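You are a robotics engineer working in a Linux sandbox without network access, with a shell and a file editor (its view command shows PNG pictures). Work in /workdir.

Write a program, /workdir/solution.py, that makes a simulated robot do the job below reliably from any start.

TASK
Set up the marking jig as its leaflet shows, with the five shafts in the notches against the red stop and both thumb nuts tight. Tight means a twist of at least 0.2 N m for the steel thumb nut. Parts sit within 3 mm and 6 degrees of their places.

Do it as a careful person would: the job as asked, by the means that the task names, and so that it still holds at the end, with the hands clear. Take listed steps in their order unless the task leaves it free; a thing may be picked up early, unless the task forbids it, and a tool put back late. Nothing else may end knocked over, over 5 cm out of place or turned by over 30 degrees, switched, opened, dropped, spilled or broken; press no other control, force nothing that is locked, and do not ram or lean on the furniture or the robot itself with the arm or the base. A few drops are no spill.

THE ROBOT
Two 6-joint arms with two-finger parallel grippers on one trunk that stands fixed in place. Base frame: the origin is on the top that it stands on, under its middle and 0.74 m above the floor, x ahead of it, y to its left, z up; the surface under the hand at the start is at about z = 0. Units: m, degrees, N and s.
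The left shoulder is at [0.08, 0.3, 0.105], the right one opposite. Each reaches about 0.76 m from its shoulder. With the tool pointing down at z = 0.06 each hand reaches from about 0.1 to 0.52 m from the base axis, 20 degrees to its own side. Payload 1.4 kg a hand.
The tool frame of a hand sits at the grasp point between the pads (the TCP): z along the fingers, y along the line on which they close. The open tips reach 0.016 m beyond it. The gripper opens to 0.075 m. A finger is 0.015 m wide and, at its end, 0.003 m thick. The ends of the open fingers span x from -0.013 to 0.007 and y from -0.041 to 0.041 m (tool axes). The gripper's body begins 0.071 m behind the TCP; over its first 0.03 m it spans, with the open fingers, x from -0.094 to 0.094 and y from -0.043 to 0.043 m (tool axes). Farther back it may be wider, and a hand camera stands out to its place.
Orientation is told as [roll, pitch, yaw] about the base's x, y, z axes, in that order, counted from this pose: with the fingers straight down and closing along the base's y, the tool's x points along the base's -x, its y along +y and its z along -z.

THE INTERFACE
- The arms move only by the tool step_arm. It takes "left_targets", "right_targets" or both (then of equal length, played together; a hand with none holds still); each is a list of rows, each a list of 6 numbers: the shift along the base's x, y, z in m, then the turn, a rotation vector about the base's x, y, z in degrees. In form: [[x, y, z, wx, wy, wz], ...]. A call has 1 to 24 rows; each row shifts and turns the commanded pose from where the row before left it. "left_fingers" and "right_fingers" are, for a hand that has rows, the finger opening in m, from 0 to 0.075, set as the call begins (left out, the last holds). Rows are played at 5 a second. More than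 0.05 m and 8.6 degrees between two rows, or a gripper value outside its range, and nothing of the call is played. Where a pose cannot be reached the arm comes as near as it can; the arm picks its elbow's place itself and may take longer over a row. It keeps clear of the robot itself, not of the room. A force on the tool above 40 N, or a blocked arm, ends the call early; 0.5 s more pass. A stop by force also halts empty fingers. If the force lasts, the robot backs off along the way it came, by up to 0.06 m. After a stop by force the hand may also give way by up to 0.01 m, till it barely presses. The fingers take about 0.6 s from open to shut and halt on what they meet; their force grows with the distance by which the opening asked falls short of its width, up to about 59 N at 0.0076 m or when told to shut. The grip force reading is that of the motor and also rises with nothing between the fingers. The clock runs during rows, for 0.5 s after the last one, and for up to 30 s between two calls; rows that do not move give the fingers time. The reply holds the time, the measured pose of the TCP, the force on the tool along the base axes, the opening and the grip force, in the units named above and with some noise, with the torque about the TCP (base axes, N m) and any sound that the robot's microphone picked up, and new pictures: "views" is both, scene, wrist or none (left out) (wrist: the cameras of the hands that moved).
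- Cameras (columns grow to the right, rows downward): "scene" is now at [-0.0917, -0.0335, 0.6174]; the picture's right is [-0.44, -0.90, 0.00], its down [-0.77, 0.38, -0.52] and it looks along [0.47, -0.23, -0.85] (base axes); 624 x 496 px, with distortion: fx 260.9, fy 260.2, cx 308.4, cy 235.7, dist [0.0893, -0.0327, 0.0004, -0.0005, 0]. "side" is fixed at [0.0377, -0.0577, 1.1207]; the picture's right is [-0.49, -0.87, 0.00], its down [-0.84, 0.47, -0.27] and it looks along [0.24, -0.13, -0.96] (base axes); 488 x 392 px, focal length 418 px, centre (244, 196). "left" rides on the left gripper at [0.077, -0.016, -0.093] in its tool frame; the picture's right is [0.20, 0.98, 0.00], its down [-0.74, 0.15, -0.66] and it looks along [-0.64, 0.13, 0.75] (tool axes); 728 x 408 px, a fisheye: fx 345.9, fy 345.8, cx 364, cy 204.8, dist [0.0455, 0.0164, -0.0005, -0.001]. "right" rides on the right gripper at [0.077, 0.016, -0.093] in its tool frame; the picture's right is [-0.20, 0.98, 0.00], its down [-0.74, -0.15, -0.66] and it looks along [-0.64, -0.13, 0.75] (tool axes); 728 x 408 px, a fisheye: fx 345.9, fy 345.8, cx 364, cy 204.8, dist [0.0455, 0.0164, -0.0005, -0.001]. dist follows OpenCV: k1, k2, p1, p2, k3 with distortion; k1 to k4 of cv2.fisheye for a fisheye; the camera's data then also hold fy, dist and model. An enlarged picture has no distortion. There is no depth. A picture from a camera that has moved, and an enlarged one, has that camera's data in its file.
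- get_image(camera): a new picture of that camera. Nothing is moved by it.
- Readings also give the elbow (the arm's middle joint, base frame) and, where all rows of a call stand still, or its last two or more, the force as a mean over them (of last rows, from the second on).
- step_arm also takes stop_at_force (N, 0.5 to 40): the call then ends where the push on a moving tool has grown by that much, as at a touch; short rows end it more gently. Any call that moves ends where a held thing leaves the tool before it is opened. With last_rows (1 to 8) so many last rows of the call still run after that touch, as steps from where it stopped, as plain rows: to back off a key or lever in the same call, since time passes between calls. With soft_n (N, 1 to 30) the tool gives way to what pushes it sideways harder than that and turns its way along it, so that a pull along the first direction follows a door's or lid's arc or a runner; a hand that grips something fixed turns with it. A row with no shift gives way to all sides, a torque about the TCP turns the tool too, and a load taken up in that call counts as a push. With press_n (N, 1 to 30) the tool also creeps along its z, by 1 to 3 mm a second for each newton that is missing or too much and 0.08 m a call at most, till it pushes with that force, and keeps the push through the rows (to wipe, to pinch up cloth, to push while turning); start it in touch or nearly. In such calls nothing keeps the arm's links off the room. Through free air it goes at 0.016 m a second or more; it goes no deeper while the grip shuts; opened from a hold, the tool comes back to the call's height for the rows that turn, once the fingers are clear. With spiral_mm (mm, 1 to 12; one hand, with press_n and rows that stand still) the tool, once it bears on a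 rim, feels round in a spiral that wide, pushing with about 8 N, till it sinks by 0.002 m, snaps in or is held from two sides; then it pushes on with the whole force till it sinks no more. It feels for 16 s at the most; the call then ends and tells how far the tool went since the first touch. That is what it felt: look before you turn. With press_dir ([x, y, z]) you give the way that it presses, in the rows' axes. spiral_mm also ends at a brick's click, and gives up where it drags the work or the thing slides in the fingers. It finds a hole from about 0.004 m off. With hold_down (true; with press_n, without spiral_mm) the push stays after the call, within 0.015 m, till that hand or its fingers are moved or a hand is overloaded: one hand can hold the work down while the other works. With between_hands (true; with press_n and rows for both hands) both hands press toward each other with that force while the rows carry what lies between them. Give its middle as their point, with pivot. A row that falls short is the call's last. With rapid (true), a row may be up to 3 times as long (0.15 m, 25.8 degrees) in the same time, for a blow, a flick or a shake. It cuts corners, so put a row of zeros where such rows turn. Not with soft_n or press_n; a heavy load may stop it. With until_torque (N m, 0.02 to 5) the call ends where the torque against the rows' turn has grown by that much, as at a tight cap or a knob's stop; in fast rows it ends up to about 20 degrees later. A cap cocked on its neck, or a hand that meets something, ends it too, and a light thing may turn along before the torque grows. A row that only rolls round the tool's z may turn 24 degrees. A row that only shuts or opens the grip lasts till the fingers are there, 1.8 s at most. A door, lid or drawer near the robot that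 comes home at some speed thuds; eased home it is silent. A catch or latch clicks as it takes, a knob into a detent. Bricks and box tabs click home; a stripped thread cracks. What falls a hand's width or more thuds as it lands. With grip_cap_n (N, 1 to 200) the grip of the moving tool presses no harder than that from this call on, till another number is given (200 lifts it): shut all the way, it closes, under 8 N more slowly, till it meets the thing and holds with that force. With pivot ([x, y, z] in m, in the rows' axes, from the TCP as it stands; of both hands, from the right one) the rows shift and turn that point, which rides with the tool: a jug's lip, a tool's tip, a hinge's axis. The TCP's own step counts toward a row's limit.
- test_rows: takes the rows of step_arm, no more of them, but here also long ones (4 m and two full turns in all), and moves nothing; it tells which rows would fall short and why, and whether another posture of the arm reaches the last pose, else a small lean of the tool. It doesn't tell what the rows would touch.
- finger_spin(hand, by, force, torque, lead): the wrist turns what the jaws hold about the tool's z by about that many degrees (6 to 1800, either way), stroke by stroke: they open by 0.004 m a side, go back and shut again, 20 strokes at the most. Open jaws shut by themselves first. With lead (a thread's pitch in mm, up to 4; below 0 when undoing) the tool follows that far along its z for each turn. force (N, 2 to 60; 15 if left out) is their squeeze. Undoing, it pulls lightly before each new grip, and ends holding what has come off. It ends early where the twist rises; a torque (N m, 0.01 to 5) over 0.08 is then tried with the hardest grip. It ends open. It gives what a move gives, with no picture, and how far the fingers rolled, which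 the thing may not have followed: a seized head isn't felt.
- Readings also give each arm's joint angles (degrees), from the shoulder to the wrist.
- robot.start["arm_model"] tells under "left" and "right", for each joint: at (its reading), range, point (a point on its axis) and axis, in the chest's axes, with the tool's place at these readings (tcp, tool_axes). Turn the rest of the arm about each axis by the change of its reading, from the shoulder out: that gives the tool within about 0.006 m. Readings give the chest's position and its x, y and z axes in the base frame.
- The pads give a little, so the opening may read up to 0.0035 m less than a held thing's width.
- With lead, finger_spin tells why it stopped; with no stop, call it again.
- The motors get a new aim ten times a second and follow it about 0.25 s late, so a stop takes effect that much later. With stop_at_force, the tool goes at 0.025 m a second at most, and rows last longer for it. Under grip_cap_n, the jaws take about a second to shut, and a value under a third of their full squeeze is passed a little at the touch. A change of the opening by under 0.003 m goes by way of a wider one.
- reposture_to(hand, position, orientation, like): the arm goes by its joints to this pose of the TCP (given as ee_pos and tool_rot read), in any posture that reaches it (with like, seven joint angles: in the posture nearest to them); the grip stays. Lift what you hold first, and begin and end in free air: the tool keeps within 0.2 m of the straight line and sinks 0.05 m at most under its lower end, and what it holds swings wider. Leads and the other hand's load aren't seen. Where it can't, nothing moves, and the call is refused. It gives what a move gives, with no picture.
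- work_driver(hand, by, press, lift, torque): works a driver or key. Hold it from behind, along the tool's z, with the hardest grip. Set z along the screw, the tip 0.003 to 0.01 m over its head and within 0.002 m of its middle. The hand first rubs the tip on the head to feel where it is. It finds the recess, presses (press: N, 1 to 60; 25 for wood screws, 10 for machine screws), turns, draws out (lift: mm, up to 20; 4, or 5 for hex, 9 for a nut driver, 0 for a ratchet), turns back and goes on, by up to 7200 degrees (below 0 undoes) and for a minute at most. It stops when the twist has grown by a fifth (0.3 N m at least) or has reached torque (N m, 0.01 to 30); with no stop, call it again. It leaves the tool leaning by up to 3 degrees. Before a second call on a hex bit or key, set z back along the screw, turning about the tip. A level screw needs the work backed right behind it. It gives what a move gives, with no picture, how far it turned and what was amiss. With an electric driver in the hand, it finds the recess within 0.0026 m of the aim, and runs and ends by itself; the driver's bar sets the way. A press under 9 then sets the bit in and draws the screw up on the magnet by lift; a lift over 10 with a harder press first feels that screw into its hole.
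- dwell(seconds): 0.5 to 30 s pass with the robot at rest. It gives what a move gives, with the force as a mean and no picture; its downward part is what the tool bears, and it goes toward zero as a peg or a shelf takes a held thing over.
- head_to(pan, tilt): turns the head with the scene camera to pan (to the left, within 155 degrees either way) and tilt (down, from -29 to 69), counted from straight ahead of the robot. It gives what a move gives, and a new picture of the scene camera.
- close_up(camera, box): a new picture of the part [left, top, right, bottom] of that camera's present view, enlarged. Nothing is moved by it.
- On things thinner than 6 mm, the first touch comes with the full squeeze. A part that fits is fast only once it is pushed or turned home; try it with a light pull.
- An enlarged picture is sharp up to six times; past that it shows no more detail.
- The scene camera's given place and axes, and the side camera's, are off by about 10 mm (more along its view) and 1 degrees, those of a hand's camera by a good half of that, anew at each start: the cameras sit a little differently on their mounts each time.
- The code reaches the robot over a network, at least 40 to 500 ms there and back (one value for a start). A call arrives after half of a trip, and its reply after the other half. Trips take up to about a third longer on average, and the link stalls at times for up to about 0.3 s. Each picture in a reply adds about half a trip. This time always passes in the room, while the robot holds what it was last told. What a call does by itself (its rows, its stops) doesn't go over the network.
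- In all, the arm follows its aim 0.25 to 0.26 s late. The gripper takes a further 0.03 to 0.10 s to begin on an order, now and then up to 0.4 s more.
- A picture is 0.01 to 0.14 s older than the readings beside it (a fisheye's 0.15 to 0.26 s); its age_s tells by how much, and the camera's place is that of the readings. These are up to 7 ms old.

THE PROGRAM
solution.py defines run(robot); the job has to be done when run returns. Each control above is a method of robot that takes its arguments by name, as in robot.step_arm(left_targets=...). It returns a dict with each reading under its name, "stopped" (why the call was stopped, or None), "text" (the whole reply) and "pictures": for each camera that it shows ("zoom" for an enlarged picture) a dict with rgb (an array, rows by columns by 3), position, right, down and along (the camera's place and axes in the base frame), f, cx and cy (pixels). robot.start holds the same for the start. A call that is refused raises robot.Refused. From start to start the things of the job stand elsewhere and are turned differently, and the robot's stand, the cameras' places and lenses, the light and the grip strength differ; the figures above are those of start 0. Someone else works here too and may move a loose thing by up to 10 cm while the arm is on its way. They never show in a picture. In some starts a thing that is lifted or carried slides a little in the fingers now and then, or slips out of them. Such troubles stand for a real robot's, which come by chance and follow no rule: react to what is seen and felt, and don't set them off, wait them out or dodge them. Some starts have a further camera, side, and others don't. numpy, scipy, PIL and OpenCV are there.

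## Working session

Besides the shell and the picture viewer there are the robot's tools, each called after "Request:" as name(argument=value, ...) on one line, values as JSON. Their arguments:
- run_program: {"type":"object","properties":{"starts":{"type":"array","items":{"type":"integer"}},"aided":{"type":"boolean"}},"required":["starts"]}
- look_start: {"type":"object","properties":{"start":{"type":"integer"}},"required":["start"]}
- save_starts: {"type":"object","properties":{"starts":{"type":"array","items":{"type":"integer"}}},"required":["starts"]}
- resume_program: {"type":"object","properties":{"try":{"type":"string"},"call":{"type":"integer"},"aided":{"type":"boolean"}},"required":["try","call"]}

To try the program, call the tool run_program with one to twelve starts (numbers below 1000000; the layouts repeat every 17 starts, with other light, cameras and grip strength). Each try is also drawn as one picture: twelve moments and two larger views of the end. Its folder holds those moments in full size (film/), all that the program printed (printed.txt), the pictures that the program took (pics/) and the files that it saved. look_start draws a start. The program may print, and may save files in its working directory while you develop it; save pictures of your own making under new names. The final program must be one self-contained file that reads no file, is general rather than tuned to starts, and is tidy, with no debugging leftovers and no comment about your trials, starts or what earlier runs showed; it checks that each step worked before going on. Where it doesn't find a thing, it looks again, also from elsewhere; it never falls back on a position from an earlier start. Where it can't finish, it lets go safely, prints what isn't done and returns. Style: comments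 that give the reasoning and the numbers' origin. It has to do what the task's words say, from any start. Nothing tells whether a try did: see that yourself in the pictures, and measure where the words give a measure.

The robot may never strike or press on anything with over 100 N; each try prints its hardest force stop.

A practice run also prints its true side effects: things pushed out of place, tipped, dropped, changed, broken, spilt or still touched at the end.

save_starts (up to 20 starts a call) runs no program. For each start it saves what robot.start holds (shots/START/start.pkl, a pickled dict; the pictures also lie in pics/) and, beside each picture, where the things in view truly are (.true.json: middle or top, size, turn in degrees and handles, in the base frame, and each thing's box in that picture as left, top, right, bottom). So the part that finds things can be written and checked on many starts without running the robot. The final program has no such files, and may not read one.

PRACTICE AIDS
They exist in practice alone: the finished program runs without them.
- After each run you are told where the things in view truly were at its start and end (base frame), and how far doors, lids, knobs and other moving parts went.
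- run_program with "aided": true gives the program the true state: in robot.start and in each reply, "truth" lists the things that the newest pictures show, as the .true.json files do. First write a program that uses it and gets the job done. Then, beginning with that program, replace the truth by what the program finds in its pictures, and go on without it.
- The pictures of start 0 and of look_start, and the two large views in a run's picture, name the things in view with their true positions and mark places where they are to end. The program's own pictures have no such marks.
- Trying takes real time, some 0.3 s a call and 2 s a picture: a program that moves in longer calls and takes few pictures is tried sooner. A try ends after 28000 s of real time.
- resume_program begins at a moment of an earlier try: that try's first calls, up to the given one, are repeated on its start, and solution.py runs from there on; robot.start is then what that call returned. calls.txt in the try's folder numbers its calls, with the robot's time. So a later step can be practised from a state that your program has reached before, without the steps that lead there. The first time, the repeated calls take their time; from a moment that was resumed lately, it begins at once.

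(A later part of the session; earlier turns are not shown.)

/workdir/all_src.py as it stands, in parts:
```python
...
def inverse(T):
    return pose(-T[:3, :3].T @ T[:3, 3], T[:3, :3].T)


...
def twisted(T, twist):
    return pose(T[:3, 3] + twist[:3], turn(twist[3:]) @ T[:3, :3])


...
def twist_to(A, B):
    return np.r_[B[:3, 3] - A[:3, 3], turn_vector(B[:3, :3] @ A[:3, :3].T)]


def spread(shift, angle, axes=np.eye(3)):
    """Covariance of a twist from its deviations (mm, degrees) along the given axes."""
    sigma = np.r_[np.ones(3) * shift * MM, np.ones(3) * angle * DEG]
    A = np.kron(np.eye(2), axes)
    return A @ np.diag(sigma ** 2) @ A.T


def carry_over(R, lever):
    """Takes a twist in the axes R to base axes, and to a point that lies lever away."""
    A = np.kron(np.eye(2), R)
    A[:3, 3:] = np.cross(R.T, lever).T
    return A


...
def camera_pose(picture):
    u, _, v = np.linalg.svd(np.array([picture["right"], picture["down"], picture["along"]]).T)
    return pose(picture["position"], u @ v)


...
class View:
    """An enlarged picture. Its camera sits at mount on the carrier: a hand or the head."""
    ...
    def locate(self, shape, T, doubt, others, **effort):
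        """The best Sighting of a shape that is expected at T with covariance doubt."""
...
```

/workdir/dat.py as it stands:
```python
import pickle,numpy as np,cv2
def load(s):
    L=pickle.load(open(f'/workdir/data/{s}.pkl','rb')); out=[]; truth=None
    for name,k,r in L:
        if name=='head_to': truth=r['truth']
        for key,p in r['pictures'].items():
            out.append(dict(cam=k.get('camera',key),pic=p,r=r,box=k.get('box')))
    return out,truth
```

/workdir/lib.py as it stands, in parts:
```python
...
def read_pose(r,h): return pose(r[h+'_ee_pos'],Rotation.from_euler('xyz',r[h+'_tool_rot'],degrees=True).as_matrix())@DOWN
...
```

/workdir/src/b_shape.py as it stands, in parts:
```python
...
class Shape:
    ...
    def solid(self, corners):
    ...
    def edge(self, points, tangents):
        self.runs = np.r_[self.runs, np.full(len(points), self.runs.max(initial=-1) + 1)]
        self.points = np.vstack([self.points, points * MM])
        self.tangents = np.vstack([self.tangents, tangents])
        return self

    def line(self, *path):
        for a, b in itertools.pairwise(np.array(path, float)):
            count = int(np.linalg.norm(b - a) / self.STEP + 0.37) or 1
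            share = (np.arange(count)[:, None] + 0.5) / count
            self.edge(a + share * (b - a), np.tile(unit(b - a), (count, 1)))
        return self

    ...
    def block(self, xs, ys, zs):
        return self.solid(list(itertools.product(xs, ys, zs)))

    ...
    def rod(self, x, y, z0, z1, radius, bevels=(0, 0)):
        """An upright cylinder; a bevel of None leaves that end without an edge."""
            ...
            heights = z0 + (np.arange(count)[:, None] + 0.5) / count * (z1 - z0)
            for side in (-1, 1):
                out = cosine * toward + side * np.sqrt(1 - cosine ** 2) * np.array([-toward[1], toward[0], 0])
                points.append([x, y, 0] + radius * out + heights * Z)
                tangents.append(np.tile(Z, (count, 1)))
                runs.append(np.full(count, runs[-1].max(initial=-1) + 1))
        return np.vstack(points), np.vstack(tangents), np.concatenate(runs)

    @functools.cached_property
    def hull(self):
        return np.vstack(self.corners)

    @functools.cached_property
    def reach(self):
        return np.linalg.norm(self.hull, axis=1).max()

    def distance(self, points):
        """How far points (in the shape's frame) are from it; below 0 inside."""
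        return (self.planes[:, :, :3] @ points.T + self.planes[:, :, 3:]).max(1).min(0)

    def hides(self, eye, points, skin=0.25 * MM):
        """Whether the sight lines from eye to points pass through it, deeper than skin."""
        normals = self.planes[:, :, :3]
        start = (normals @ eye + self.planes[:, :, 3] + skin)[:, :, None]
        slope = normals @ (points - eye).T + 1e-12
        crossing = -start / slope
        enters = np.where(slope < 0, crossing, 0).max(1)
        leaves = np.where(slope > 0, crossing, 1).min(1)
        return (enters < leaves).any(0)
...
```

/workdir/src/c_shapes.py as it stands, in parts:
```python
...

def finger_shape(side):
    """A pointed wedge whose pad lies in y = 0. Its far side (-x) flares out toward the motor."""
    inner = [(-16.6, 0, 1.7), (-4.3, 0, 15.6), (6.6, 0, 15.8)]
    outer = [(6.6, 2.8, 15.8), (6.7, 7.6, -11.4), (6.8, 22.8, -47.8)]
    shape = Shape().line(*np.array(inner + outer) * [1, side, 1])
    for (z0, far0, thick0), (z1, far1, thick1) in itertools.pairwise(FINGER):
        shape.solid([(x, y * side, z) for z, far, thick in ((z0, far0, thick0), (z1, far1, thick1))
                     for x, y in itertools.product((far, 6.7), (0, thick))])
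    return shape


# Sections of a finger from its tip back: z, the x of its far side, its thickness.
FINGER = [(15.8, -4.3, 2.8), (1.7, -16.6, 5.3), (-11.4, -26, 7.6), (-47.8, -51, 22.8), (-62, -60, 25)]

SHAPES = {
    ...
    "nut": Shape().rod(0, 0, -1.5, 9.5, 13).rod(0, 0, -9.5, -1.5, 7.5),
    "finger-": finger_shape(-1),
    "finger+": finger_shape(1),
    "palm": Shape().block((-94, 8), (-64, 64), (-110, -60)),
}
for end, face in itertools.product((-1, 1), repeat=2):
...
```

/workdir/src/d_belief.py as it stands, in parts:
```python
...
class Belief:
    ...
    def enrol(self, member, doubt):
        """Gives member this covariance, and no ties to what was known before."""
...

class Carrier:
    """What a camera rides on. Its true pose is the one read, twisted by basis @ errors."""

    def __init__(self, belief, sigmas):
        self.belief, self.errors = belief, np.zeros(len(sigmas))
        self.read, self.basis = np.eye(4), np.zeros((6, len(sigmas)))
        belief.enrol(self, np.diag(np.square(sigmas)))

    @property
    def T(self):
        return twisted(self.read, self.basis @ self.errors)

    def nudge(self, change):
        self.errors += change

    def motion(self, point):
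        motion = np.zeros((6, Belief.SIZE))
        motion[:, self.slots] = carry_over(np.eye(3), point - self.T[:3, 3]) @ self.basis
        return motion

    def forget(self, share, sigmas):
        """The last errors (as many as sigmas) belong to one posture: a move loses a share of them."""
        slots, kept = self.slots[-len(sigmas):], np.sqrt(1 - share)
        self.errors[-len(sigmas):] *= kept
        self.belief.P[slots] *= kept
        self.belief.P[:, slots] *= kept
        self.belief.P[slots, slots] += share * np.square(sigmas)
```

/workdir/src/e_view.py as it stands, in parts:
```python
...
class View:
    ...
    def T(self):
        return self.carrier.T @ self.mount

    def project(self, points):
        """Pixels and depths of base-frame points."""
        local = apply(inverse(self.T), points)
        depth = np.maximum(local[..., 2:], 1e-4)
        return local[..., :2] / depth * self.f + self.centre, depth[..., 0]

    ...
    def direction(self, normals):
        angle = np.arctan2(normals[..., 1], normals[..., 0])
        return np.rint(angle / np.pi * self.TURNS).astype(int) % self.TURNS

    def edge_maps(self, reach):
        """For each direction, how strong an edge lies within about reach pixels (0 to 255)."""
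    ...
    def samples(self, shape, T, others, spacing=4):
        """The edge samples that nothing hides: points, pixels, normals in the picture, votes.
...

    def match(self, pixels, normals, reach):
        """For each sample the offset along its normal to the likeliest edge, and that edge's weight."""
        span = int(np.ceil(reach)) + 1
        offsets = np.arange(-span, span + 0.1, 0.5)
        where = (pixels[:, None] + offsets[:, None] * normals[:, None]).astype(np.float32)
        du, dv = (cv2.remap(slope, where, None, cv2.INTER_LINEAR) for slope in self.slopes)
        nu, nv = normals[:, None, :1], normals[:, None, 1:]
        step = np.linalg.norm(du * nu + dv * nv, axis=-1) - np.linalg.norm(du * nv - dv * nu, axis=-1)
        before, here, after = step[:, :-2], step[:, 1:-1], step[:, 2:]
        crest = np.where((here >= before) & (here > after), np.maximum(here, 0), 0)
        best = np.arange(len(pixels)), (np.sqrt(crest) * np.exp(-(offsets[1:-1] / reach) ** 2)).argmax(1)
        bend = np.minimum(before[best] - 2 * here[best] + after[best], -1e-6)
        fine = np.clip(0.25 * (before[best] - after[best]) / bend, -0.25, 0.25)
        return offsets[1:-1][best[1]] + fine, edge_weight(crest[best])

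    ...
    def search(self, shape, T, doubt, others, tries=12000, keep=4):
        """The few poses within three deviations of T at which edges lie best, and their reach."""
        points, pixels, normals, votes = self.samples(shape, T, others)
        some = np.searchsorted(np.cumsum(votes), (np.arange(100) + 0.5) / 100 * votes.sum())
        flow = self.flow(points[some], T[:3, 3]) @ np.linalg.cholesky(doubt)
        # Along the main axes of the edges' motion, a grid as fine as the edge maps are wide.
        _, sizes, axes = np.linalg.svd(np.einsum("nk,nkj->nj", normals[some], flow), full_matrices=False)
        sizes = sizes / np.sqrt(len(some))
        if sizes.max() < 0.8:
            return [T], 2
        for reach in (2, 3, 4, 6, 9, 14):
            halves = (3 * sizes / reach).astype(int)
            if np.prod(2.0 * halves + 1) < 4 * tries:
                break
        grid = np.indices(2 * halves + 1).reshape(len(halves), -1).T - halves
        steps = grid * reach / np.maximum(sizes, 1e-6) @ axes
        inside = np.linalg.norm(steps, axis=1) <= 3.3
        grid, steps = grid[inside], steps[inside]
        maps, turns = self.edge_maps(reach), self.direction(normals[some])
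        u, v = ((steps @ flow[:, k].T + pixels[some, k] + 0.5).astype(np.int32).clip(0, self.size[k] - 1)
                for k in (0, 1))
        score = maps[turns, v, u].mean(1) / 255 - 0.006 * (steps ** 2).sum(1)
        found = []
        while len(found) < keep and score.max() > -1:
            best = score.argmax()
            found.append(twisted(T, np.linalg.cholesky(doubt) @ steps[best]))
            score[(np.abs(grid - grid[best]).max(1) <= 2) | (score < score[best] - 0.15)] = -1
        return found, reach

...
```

View /workdir/v/a.png

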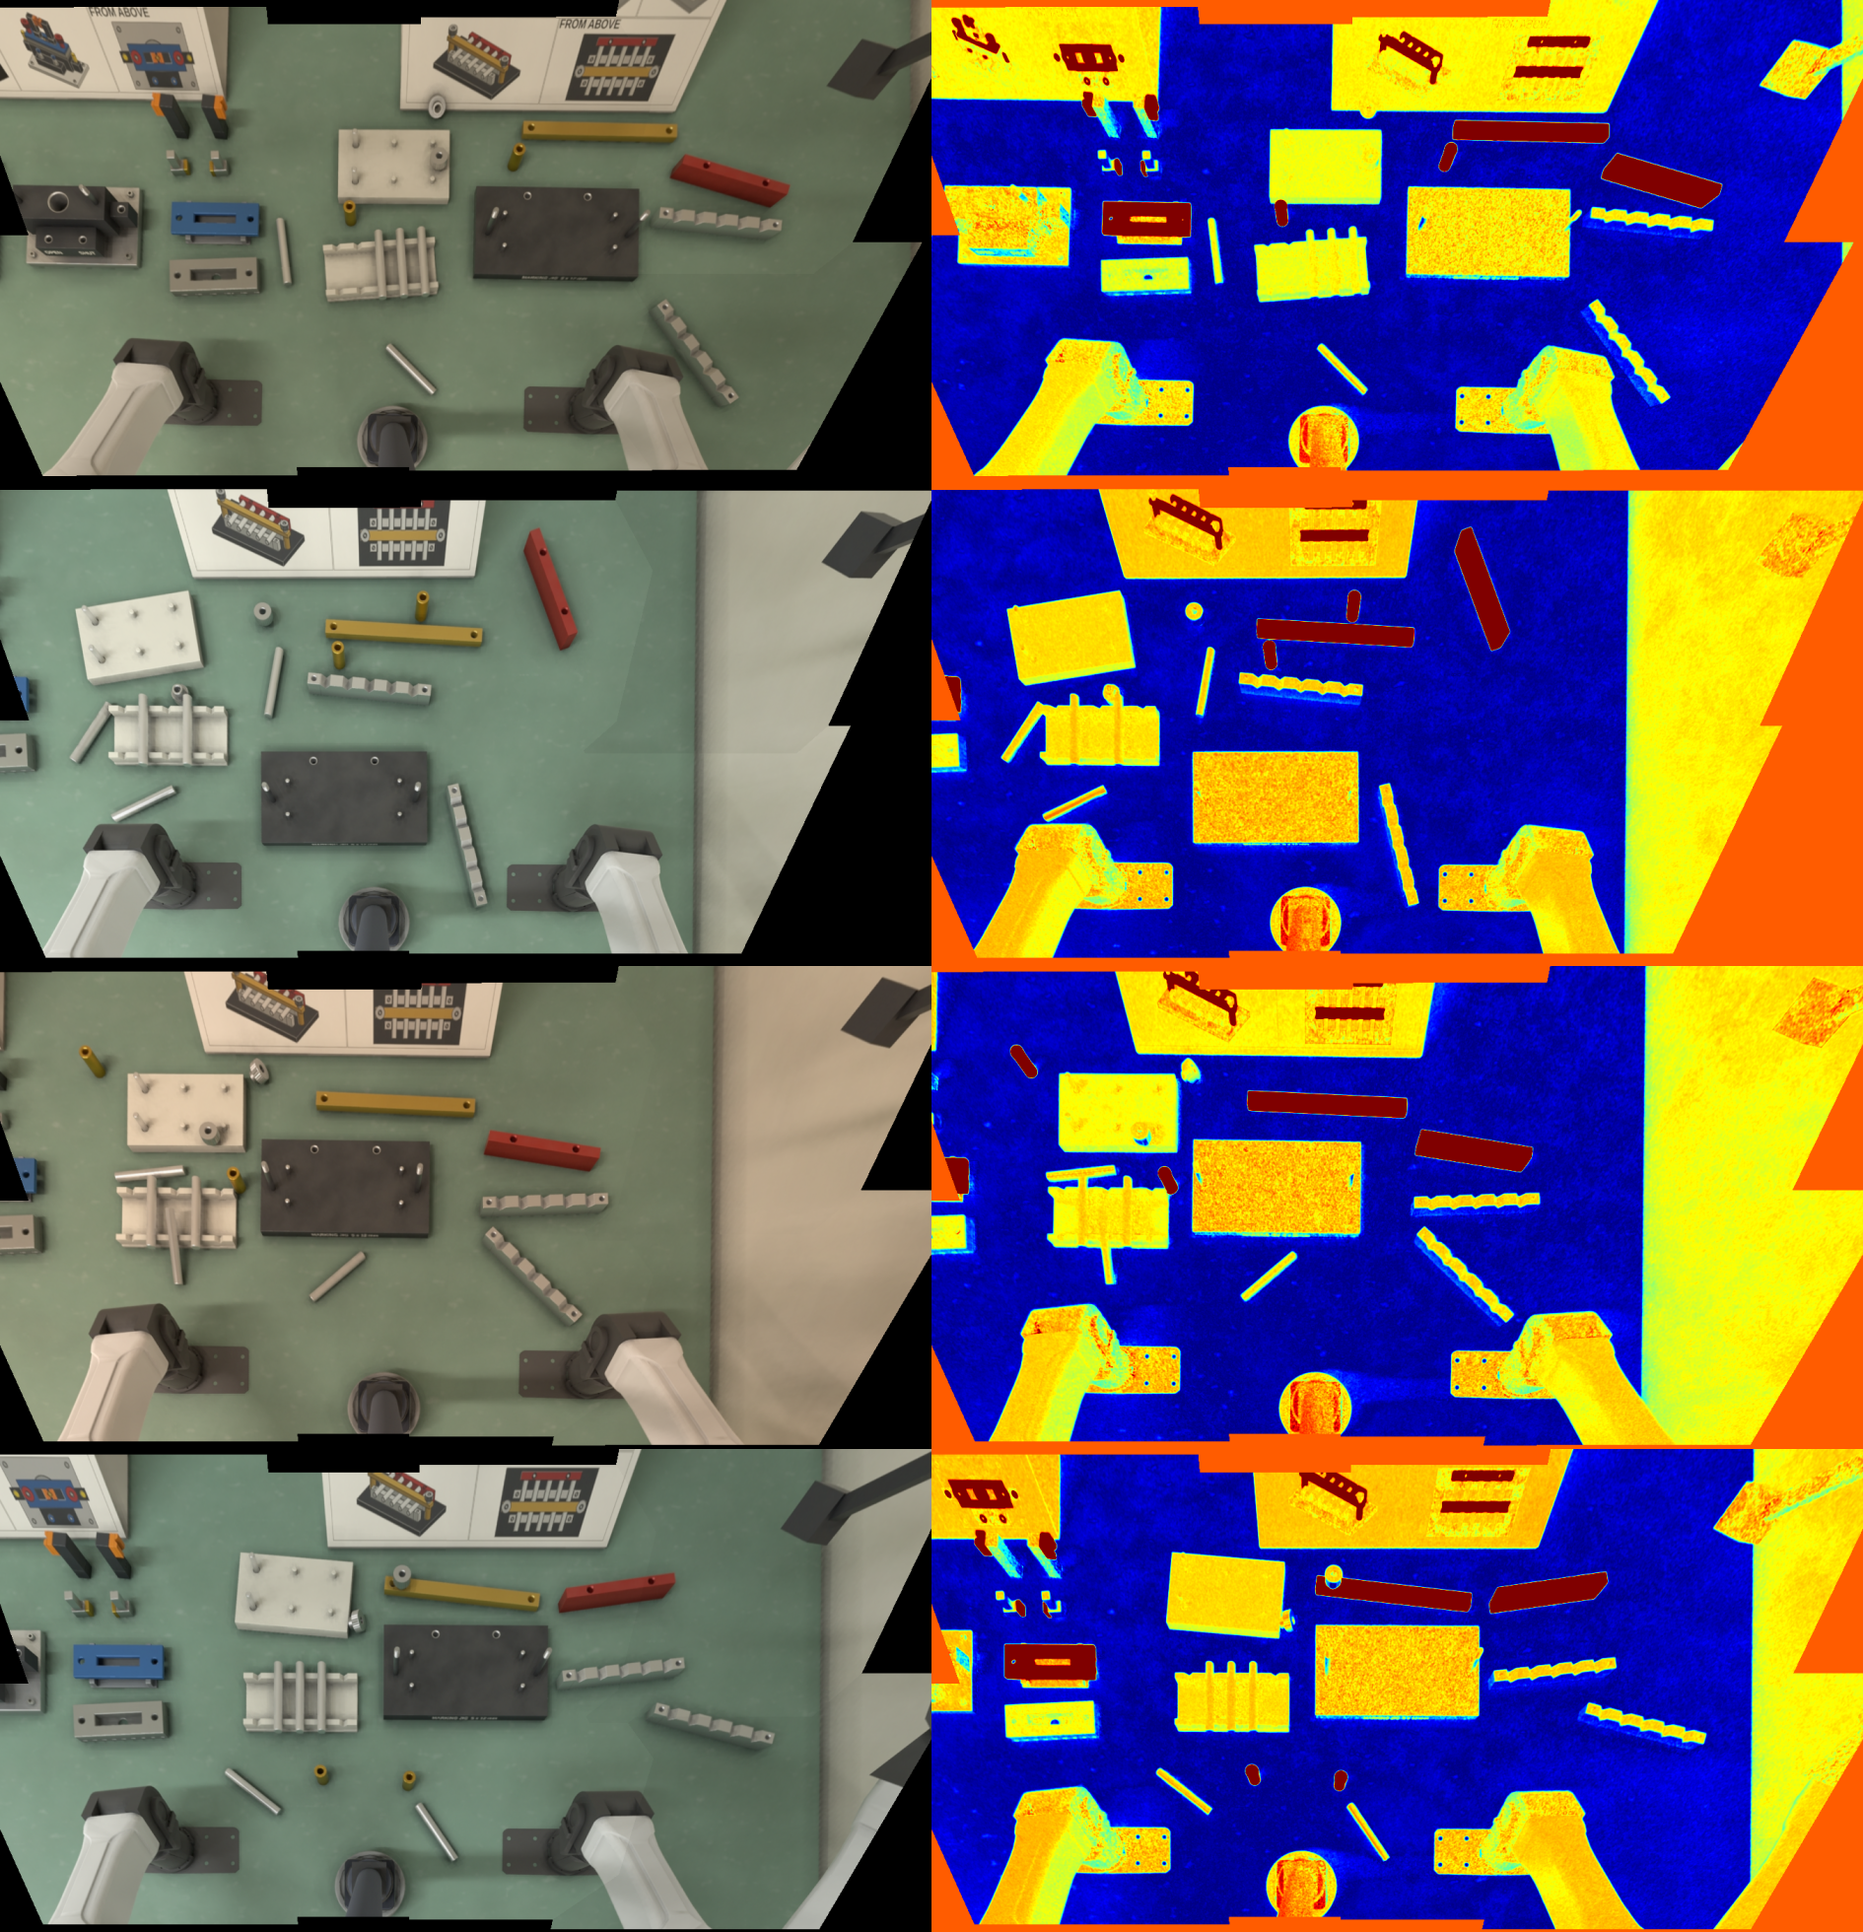

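```bash
cd /workdir && python3 - <<'E'
import re
p='src/e_view.py'; s=open(p).read()
old=s[s.index("        flow = self.flow(points[some], T[:3, 3]) @ np.linalg.cholesky(doubt)"):s.index("        found = []\n")]
new='''        points, normals, root = points[some], normals[some], np.linalg.cholesky(doubt)
        # Along the main axes of the edges' motion, a grid as fine as the edge maps are wide.
        flow = np.einsum("nk,nkj->nj", normals, self.flow(points, T[:3, 3]) @ root)
        _, sizes, axes = np.linalg.svd(flow / np.sqrt(len(points)), full_matrices=False)
        if sizes.max() < 0.8:
            return [T], 2
        for reach in (2, 3, 4, 6, 9, 14):
            halves = (3 * sizes / reach).astype(int)
            if np.prod(2.0 * halves + 1) < 4 * tries:
                break
        grid = np.indices(2 * halves + 1).reshape(len(halves), -1).T - halves
        steps = grid * reach / np.maximum(sizes, 1e-6) @ axes
        inside = np.linalg.norm(steps, axis=1) <= 3.3
        grid, steps = grid[inside], steps[inside]
        moves = root[:3].T[:, None] + np.cross(root[3:].T[:, None], points - T[:3, 3])
        pixels = self.project(points + np.tensordot(steps, moves, 1))[0]
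        score = self.score(self.edge_maps(reach), pixels, normals) - 0.006 * (steps ** 2).sum(1)
'''
s=s.replace(old,new).replace("twisted(T, np.linalg.cholesky(doubt) @ steps[best])","twisted(T, root @ steps[best])")
s=s.replace('''        points, pixels, normals, votes = self.samples(shape, T, others)
        some = np.searchsorted(np.cumsum(votes), (np.arange(100) + 0.5) / 100 * votes.sum())
        points, normals, root = points[some], normals[some], np.linalg.cholesky(doubt)
''','''        points, _, normals = self.ballot(shape, T, others, 100)
        root = np.linalg.cholesky(doubt)
''')
s=s.replace('''    def match(self, pixels''','''    def ballot(self, shape, T, others, count):
        """Points, pixels and normals of so many samples, drawn by their votes."""
        *samples, votes = self.samples(shape, T, others)
        some = np.searchsorted(np.cumsum(votes), (np.arange(count) + 0.5) / count * votes.sum())
        return [values[some[:count * (len(votes) > 0)]] for values in samples]

    def score(self, maps, pixels, normals):
        """How well each row of pixels lies on edges with these normals, from 0 to 1."""
        u, v = ((pixels[..., k] + 0.5).clip(0, self.size[k] - 1).astype(np.int32) for k in (0, 1))
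        return maps[self.direction(normals), v, u].mean(-1) / 255

    def match(self, pixels''')
open(p,'w').write(s)

p='src/b_shape.py'; s=open(p).read()
s=s.replace('''    def distance(self, points):''','''    @functools.cache
    def skin(self, step):
        """The corners, and points about step apart all over the surface."""
        points = []
        for corners in self.corners:
            for triangle in corners[ConvexHull(corners).simplices]:
                count = int(np.ptp(triangle, axis=0).max() / step) + 1
                i, j = np.triu_indices(count + 1)
                points.append(np.c_[i, j - i, count - j] / count @ triangle)
        points = np.vstack(points)
        return np.vstack([self.hull, points[np.unique(np.rint(points / step), axis=0, return_index=True)[1]]])

    def distance(self, points):''')
open(p,'w').write(s)

p='src/c_shapes.py'; s=open(p).read()
s=s.replace('''def finger_shape(side):
    """A pointed wedge whose pad lies in y = 0. Its far side (-x) flares out toward the motor."""
    inner = [(-16.6, 0, 1.7), (-4.3, 0, 15.6), (6.6, 0, 15.8)]
    outer = [(6.6, 2.8, 15.8), (6.7, 7.6, -11.4), (6.8, 22.8, -47.8)]
    shape = Shape().line(*np.array(inner + outer) * [1, side, 1])
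    for (z0, far0, thick0), (z1, far1, thick1) in itertools.pairwise(FINGER):
        shape.solid([(x, y * side, z) for z, far, thick in ((z0, far0, thick0), (z1, far1, thick1))
                     for x, y in itertools.product((far, 6.7), (0, thick))])
    return shape


# Sections of a finger from its tip back: z, the x of its far side, its thickness.
FINGER = [(15.8, -4.3, 2.8), (1.7, -16.6, 5.3), (-11.4, -26, 7.6), (-47.8, -51, 22.8), (-62, -60, 25)]
''','''def leaflet_shape():
    """An A3 sheet that leans back by 30 degrees from its lower edge."""
    section = [(0, 0), (0, 2), (148, 259), (152, 257), (152, 0)]
    shape = Shape().solid([(x, y, z) for x, z in section for y in (-210, 210)])
    return shape.line((148, 210, 259), (0, 210, 2), (0, -210, 2), (148, -210, 259))


@functools.cache
def fingers_shape(opening):
    """Two pointed wedges, so many mm apart. Their far sides (-x) flare out toward the motor."""
    sections = [(15.8, -4.3, 2.8), (1.7, -16.6, 5.3), (-11.4, -26, 7.6), (-47.8, -51, 22.8), (-62, -60, 25)]
    seen = [(-16.6, 0, 1.7), (-4.3, 0, 15.6), (6.6, 0, 15.8), (6.6, 2.8, 15.8), (6.7, 7.6, -11.4),
            (6.8, 22.8, -47.8)]
    shape = Shape()
    for side in (-1, 1):
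        shape.line(*[(x, side * (y + opening / 2), z) for x, y, z in seen])
        for pair in itertools.pairwise(sections):
            shape.solid([(x, side * (y + opening / 2), z) for z, far, thick in pair
                         for x, y in itertools.product((far, 6.7), (0, thick))])
    return shape

''')
s=s.replace('''    "finger-": finger_shape(-1),
    "finger+": finger_shape(1),
    "palm": Shape().block((-94, 8), (-64, 64), (-110, -60)),
''','''    "leaflet": leaflet_shape(),
    # The robot's own parts, rounded up.
    "palm": Shape().block((-96, 8), (-45, 45), (-200, -66)).block((8, 96), (-45, 45), (-125, -69)),
    "foot": Shape().block((-38, 38), (-104, 104), (0, 2)),
    "turret": Shape().block((-42, 56), (-48, 48), (0, 138)),
    "upper arm": Shape().block((-36, 36), (-42, 42), (-30, 300)),
    "mast": Shape().rod(0, 0, 0, 25, 52).rod(0, 0, 25, 500, 30),
''')
open(p,'w').write(s)
E
python3 - <<'E'
import pickle,numpy as np,sys
sys.path.insert(0,'/workdir')
import dat
np.set_printoptions(suppress=True,precision=3,linewidth=200)
for s in range(17):
    V,t=dat.load(s); p=V[0]['pic']; print(s,np.array(p['position']),np.array(p['along']),round(p['f']),round(p['cx']),round(p['cy']),p['rgb'].shape, V[9]['pic']['rgb'].shape, round(V[9]['pic']['f']), [x['name'] for x in t].count('peg board'), len(t))
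print(V[0]['r'].keys()); print(V[1]['pic'].keys())
E
grep -n "sag\|base" t1[0-2].py | head -30
```

```text
0 [-0.086 -0.     0.616] [ 0.501 -0.001 -0.866] 261 308 236 (496, 624, 3) (728, 728, 3) 379 0 16
1 [-0.086 -0.     0.616] [ 0.501  0.    -0.865] 256 308 236 (496, 624, 3) (728, 728, 3) 379 0 16
2 [-0.086 -0.     0.616] [ 0.5    0.    -0.866] 254 308 236 (496, 624, 3) (728, 728, 3) 379 0 16
3 [-0.086  0.     0.616] [ 0.5    0.    -0.866] 252 308 236 (496, 624, 3) (728, 728, 3) 379 0 16
4 [-0.086 -0.     0.616] [ 0.5   -0.001 -0.866] 254 308 236 (496, 624, 3) (728, 728, 3) 379 0 16
5 [-0.086  0.     0.615] [ 0.499  0.001 -0.866] 269 308 236 (496, 624, 3) (728, 728, 3) 379 0 16
6 [-0.086 -0.     0.616] [ 0.5   -0.001 -0.866] 313 308 236 (496, 624, 3) (728, 728, 3) 379 0 16
7 [-0.086 -0.     0.616] [ 0.5   -0.001 -0.866] 300 308 236 (496, 624, 3) (728, 728, 3) 379 0 16
8 [-0.086  0.     0.616] [ 0.5    0.001 -0.866] 300 308 236 (496, 624, 3) (728, 728, 3) 379 0 16
9 [-0.086 -0.     0.616] [ 0.5    0.    -0.866] 328 308 236 (496, 624, 3) (728, 728, 3) 379 0 16
10 [-0.086 -0.     0.616] [ 0.501 -0.001 -0.866] 256 308 236 (496, 624, 3) (728, 728, 3) 379 0 16
11 [-0.086  0.     0.616] [ 0.5    0.    -0.866] 248 308 236 (496, 624, 3) (728, 728, 3) 379 0 16
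12 [-0.086  0.     0.616] [ 0.501  0.    -0.866] 278 308 236 (496, 624, 3) (728, 728, 3) 379 0 16
13 [-0.086 -0.     0.616] [ 0.5    0.    -0.866] 263 308 236 (496, 624, 3) (728, 728, 3) 379 0 16
14 [-0.086  0.     0.615] [ 0.499 -0.    -0.867] 252 308 236 (496, 624, 3) (728, 728, 3) 379 0 16
15 [-0.086 -0.     0.616] [ 0.499 -0.    -0.867] 272 308 236 (496, 624, 3) (728, 728, 3) 379 0 16
16 [-0.086  0.     0.616] [ 0.5    0.001 -0.866] 284 308 236 (496, 624, 3) (728, 728, 3) 379 0 16
dict_keys(['stopped', 'text', 'clock', 'left_ee_pos', 'left_tool_rot', 'left_ft_force', 'left_ft_torque', 'left_grip_width', 'left_finger_force', 'left_joint angles', 'left_elbow', 'right_ee_pos', 'right_tool_rot', 'right_ft_force', 'right_ft_torque', 'right_grip_width', 'right_finger_force', 'right_joint angles', 'right_elbow', 'chest position', 'chest axes', 'head pan, tilt', 'truth', 'pictures'])
dict_keys(['position', 'right', 'down', 'along', 'f', 'cx', 'cy', 'age_s', 'rgb'])
t12.py:11:    for j in range(1,5): F[f'sag{j}']=Jm[:,[j]]*(-Jm[2,j]/[0,.4,.25,.1,.1][j])*DEG
t12.py:15:    F['basexy']=np.eye(6)[:,:2]*MM; F['basez']=np.eye(6)[:,[2]]*MM
t12.py:16:    F['baserot']=carry_over(np.eye(3),T[:3,3]-arm.base)[:,3:5]*DEG
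```

```bash
cd /workdir && python3 - <<'E'
p='src/c_shapes.py'; s=open(p).read()
s=s.replace('''    "palm": Shape().block((-96, 8), (-45, 45), (-200, -66)).block((8, 96), (-45, 45), (-125, -69)),
''','''    "palm": Shape().block((-96, 8), (-45, 45), (-200, -66)),
    "camera": Shape().block((8, 96), (-42, 42), (-125, -69)),
''')
open(p,'w').write(s)
p='src/d_belief.py'; s=open(p).read()
s=s[:s.index("class Carrier:")]+'''class Solid(NamedTuple):
    """A part of the robot: it hides things and is in the way, but is not looked for."""
    shape: Shape
    T: np.ndarray


class Carrier:
    """What a camera rides on. update() sets its true pose T, and the basis: how T moves with its errors."""

    def __init__(self, belief, sigmas):
        self.belief, self.errors = belief, np.zeros(len(sigmas))
        self.T, self.basis = np.eye(4), np.zeros((6, len(sigmas)))
        belief.enrol(self, np.diag(np.square(sigmas)))

    def update(self):
        raise NotImplementedError

    def nudge(self, change):
        self.errors += change
        self.update()

    def motion(self, point):
        motion = np.zeros((6, Belief.SIZE))
        motion[:, self.slots] = carry_over(np.eye(3), point - self.T[:3, 3]) @ self.basis
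        return motion

    def forget(self, share, sigmas):
        """The last errors (as many as sigmas) belong to one posture: a move loses a share of them."""
        slots, kept = self.slots[-len(sigmas):], np.sqrt(1 - share)
        self.errors[-len(sigmas):] *= kept
        self.belief.P[slots] *= kept
        self.belief.P[:, slots] *= kept
        self.belief.P[slots, slots] += share * np.square(sigmas)
'''
open(p,'w').write(s)
E
cat > t16.py <<'E'
import dat,pickle,time
from lib import *
g,Xs=pickle.load(open('fing.pkl','rb'))
class C: T=np.eye(4)
E=[]
for s in range(17):
    V,t=dat.load(s)
    for h in ('left','right'):
        L=[v for v in V if v['cam']==h][-3:-1]
        F,doubt=np.eye(4),spread((5,4.5,6.5),0.4); out=[]; t0=time.time()
        for v in L:
            M=inverse(read_pose(v['r'],h))@camera_pose(v['pic'])
            view=View(v['pic'],C,M); seen=view.locate(fingers_shape(round(v['r'][h+'_grip_width']*1e3,1)),F,doubt,[])
            F,doubt=seen.T,seen.doubt; out.append(round(seen.support,2))
        e=twist_to(twisted(M,Xs[s,h]),inverse(F)@M)*U; E.append(e)
        print(s,h,out,F[:3,3]*1e3,e,np.sqrt(np.diag(doubt))*U,round(time.time()-t0,1))
print(np.mean(E,0),np.std(E,0))
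E
OMP_NUM_THREADS=1 python3 t16.py
```

```text
0 left [0.97, 0.98] [-1.94 -0.1   0.62] [ 0.92  0.02  0.54 -0.08 -0.06 -0.12] [0.1  0.06 0.19 0.1  0.15 0.17] 0.4
0 right [0.91, 0.87] [-2.69  1.47 -1.95] [-0.01  0.29  0.16 -0.05 -0.01 -0.19] [0.11 0.06 0.2  0.1  0.16 0.17] 0.2
1 left [0.93, 0.98] [-2.64 -0.19  7.36] [ 1.01  1.19 -0.02  0.1   0.01  0.34] [0.11 0.06 0.21 0.11 0.15 0.18] 0.3
1 right [0.96, 0.98] [-5.05 -2.15 -2.48] [-0.11  1.28  0.87  0.1  -0.1   0.31] [0.11 0.06 0.18 0.1  0.16 0.18] 0.2
2 left [0.96, 0.95] [ 4.47  3.33 -3.03] [ 0.58  0.58  0.27  0.16 -0.    0.31] [0.1  0.06 0.18 0.1  0.15 0.16] 0.2
2 right [0.89, 0.93] [-6.25 -7.56 11.74] [ 0.51  0.88 -0.13  0.18 -0.01  0.44] [0.14 0.07 0.25 0.11 0.15 0.18] 0.2
3 left [0.98, 0.94] [-4.01 -1.6   5.1 ] [-0.5   0.95  1.    0.1  -0.    0.18] [0.11 0.06 0.2  0.11 0.15 0.17] 0.2
3 right [0.96, 0.97] [ 6.16 -1.85 -2.25] [-0.2  -1.46  0.27 -0.18  0.04 -0.27] [0.1  0.06 0.18 0.11 0.14 0.17] 0.2
4 left [0.98, 0.95] [ 1.55 -3.88 -1.87] [ 0.52  0.65  0.27 -0.01  0.05  0.04] [0.09 0.06 0.17 0.1  0.14 0.16] 0.2
4 right [0.91, 0.91] [0.07 0.45 4.18] [ 0.09 -0.08  0.17 -0.11  0.1  -0.33] [0.11 0.06 0.22 0.11 0.14 0.17] 0.2
5 left [0.98, 0.97] [-1.2  -5.08 -0.83] [ 1.1  -0.02  0.11 -0.05 -0.07 -0.05] [0.1  0.06 0.18 0.1  0.14 0.17] 0.2
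5 right [0.98, 0.69] [  8.69  -4.03 -10.36] [-0.03  1.11 -0.22  0.2   0.3   0.28] [0.1  0.08 0.18 0.15 0.19 0.2 ] 0.2
6 left [0.97, 0.96] [  4.96  -8.05 -13.51] [-0.03 -0.91  0.98 -0.06 -0.13 -0.02] [0.09 0.06 0.16 0.11 0.16 0.17] 0.2
6 right [0.94, 0.91] [3.23 3.32 2.02] [ 0.62 -1.07  0.02 -0.03  0.06 -0.08] [0.1  0.06 0.2  0.11 0.15 0.17] 0.2
7 left [0.97, 0.98] [ 3.6   3.65 -6.11] [ 0.56 -0.27  0.29  0.01 -0.03  0.08] [0.1  0.06 0.18 0.11 0.14 0.17] 0.2
7 right [0.98, 0.59] [-0.14  1.67  3.27] [ 1.03 -1.55 -0.03 -0.41  0.02 -0.57] [0.11 0.08 0.21 0.13 0.17 0.2 ] 0.2
8 left [0.98, 0.94] [1.59 0.12 0.4 ] [-0.26 -0.04  0.95  0.07  0.01  0.19] [0.1  0.06 0.19 0.11 0.15 0.17] 0.2
8 right [0.92, 0.91] [ 6.75  0.72 -5.14] [ 0.35 -1.3   0.14 -0.02  0.08 -0.13] [0.1  0.07 0.2  0.12 0.15 0.18] 0.2
9 left [0.97, 0.96] [-0.54 -0.16  2.4 ] [ 1.42  1.52 -0.35  0.18 -0.13  0.46] [0.1  0.06 0.19 0.1  0.14 0.17] 0.2
9 right [0.97, 0.94] [-2.17  4.32  3.93] [ 0.1   0.13  0.28 -0.08  0.02 -0.2 ] [0.1  0.06 0.19 0.1  0.15 0.17] 0.2
10 left [0.98, 0.98] [-2.85 -5.8  -4.88] [ 0.31 -1.07  0.7  -0.06 -0.01 -0.14] [0.1  0.06 0.17 0.11 0.15 0.18] 0.2
10 right [0.97, 0.94] [-3.42  2.6   6.99] [ 0.59 -0.64  0.07 -0.02  0.06 -0.04] [0.1  0.06 0.2  0.11 0.15 0.18] 0.2
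11 left [0.98, 0.99] [-5.06  0.35 10.4 ] [ 0.74  0.88 -0.14  0.03  0.04  0.07] [0.11 0.06 0.2  0.11 0.15 0.18] 0.3
11 right [0.98, 0.97] [-5.32  3.48  2.44] [-0.14  1.3   0.47  0.14  0.06  0.29] [0.1  0.06 0.19 0.1  0.15 0.17] 0.2
12 left [0.91, 0.95] [-1.39  0.32 -5.57] [ 0.33 -0.75  0.18 -0.11  0.01 -0.22] [0.12 0.07 0.2  0.11 0.16 0.18] 0.2
12 right [0.96, 0.98] [-8.33 -6.    4.49] [ 0.33  0.23  0.14  0.09 -0.02  0.22] [0.12 0.06 0.2  0.1  0.16 0.17] 0.2
13 left [0.96, 0.99] [-0.56  5.4   0.96] [ 1.08 -0.8  -0.01 -0.05 -0.03 -0.13] [0.1  0.06 0.19 0.1  0.15 0.17] 0.2
13 right [0.98, 0.78] [ 3.6  -3.07 -4.11] [ 0.92  0.14 -0.36 -0.11 -0.06 -0.03] [0.1  0.07 0.19 0.11 0.16 0.18] 0.2
14 left [0.96, 0.94] [ 0.07  4.59 -1.73] [-0.02 -0.34  1.03 -0.   -0.    0.06] [0.11 0.06 0.19 0.1  0.16 0.17] 0.2
14 right [0.91, 0.9] [-0.72 -0.02  1.34] [ 0.17 -0.56  0.64  0.13  0.01  0.15] [0.11 0.07 0.2  0.11 0.14 0.17] 0.2
15 left [0.98, 0.96] [-3.31  0.03  1.46] [ 0.63 -0.7   0.54 -0.01  0.   -0.2 ] [0.1  0.06 0.19 0.1  0.15 0.17] 0.3
15 right [0.93, 0.87] [-4.56  3.43  1.42] [ 0.94 -0.5   0.21 -0.07 -0.15 -0.14] [0.11 0.06 0.2  0.11 0.15 0.17] 0.3
16 left [0.93, 0.89] [ 11.51  -0.31 -12.63] [ 0.83 -0.97  0.28 -0.18  0.06 -0.38] [0.09 0.06 0.17 0.12 0.16 0.17] 0.2
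16 right [0.94, 0.89] [ 3.4   2.3  -2.66] [ 0.69  0.02 -0.21 -0.03  0.03 -0.15] [0.1  0.06 0.19 0.11 0.14 0.17] 0.3
[ 0.44 -0.05  0.27 -0.01  0.    0.  ] [0.46 0.85 0.38 0.12 0.08 0.24]
```

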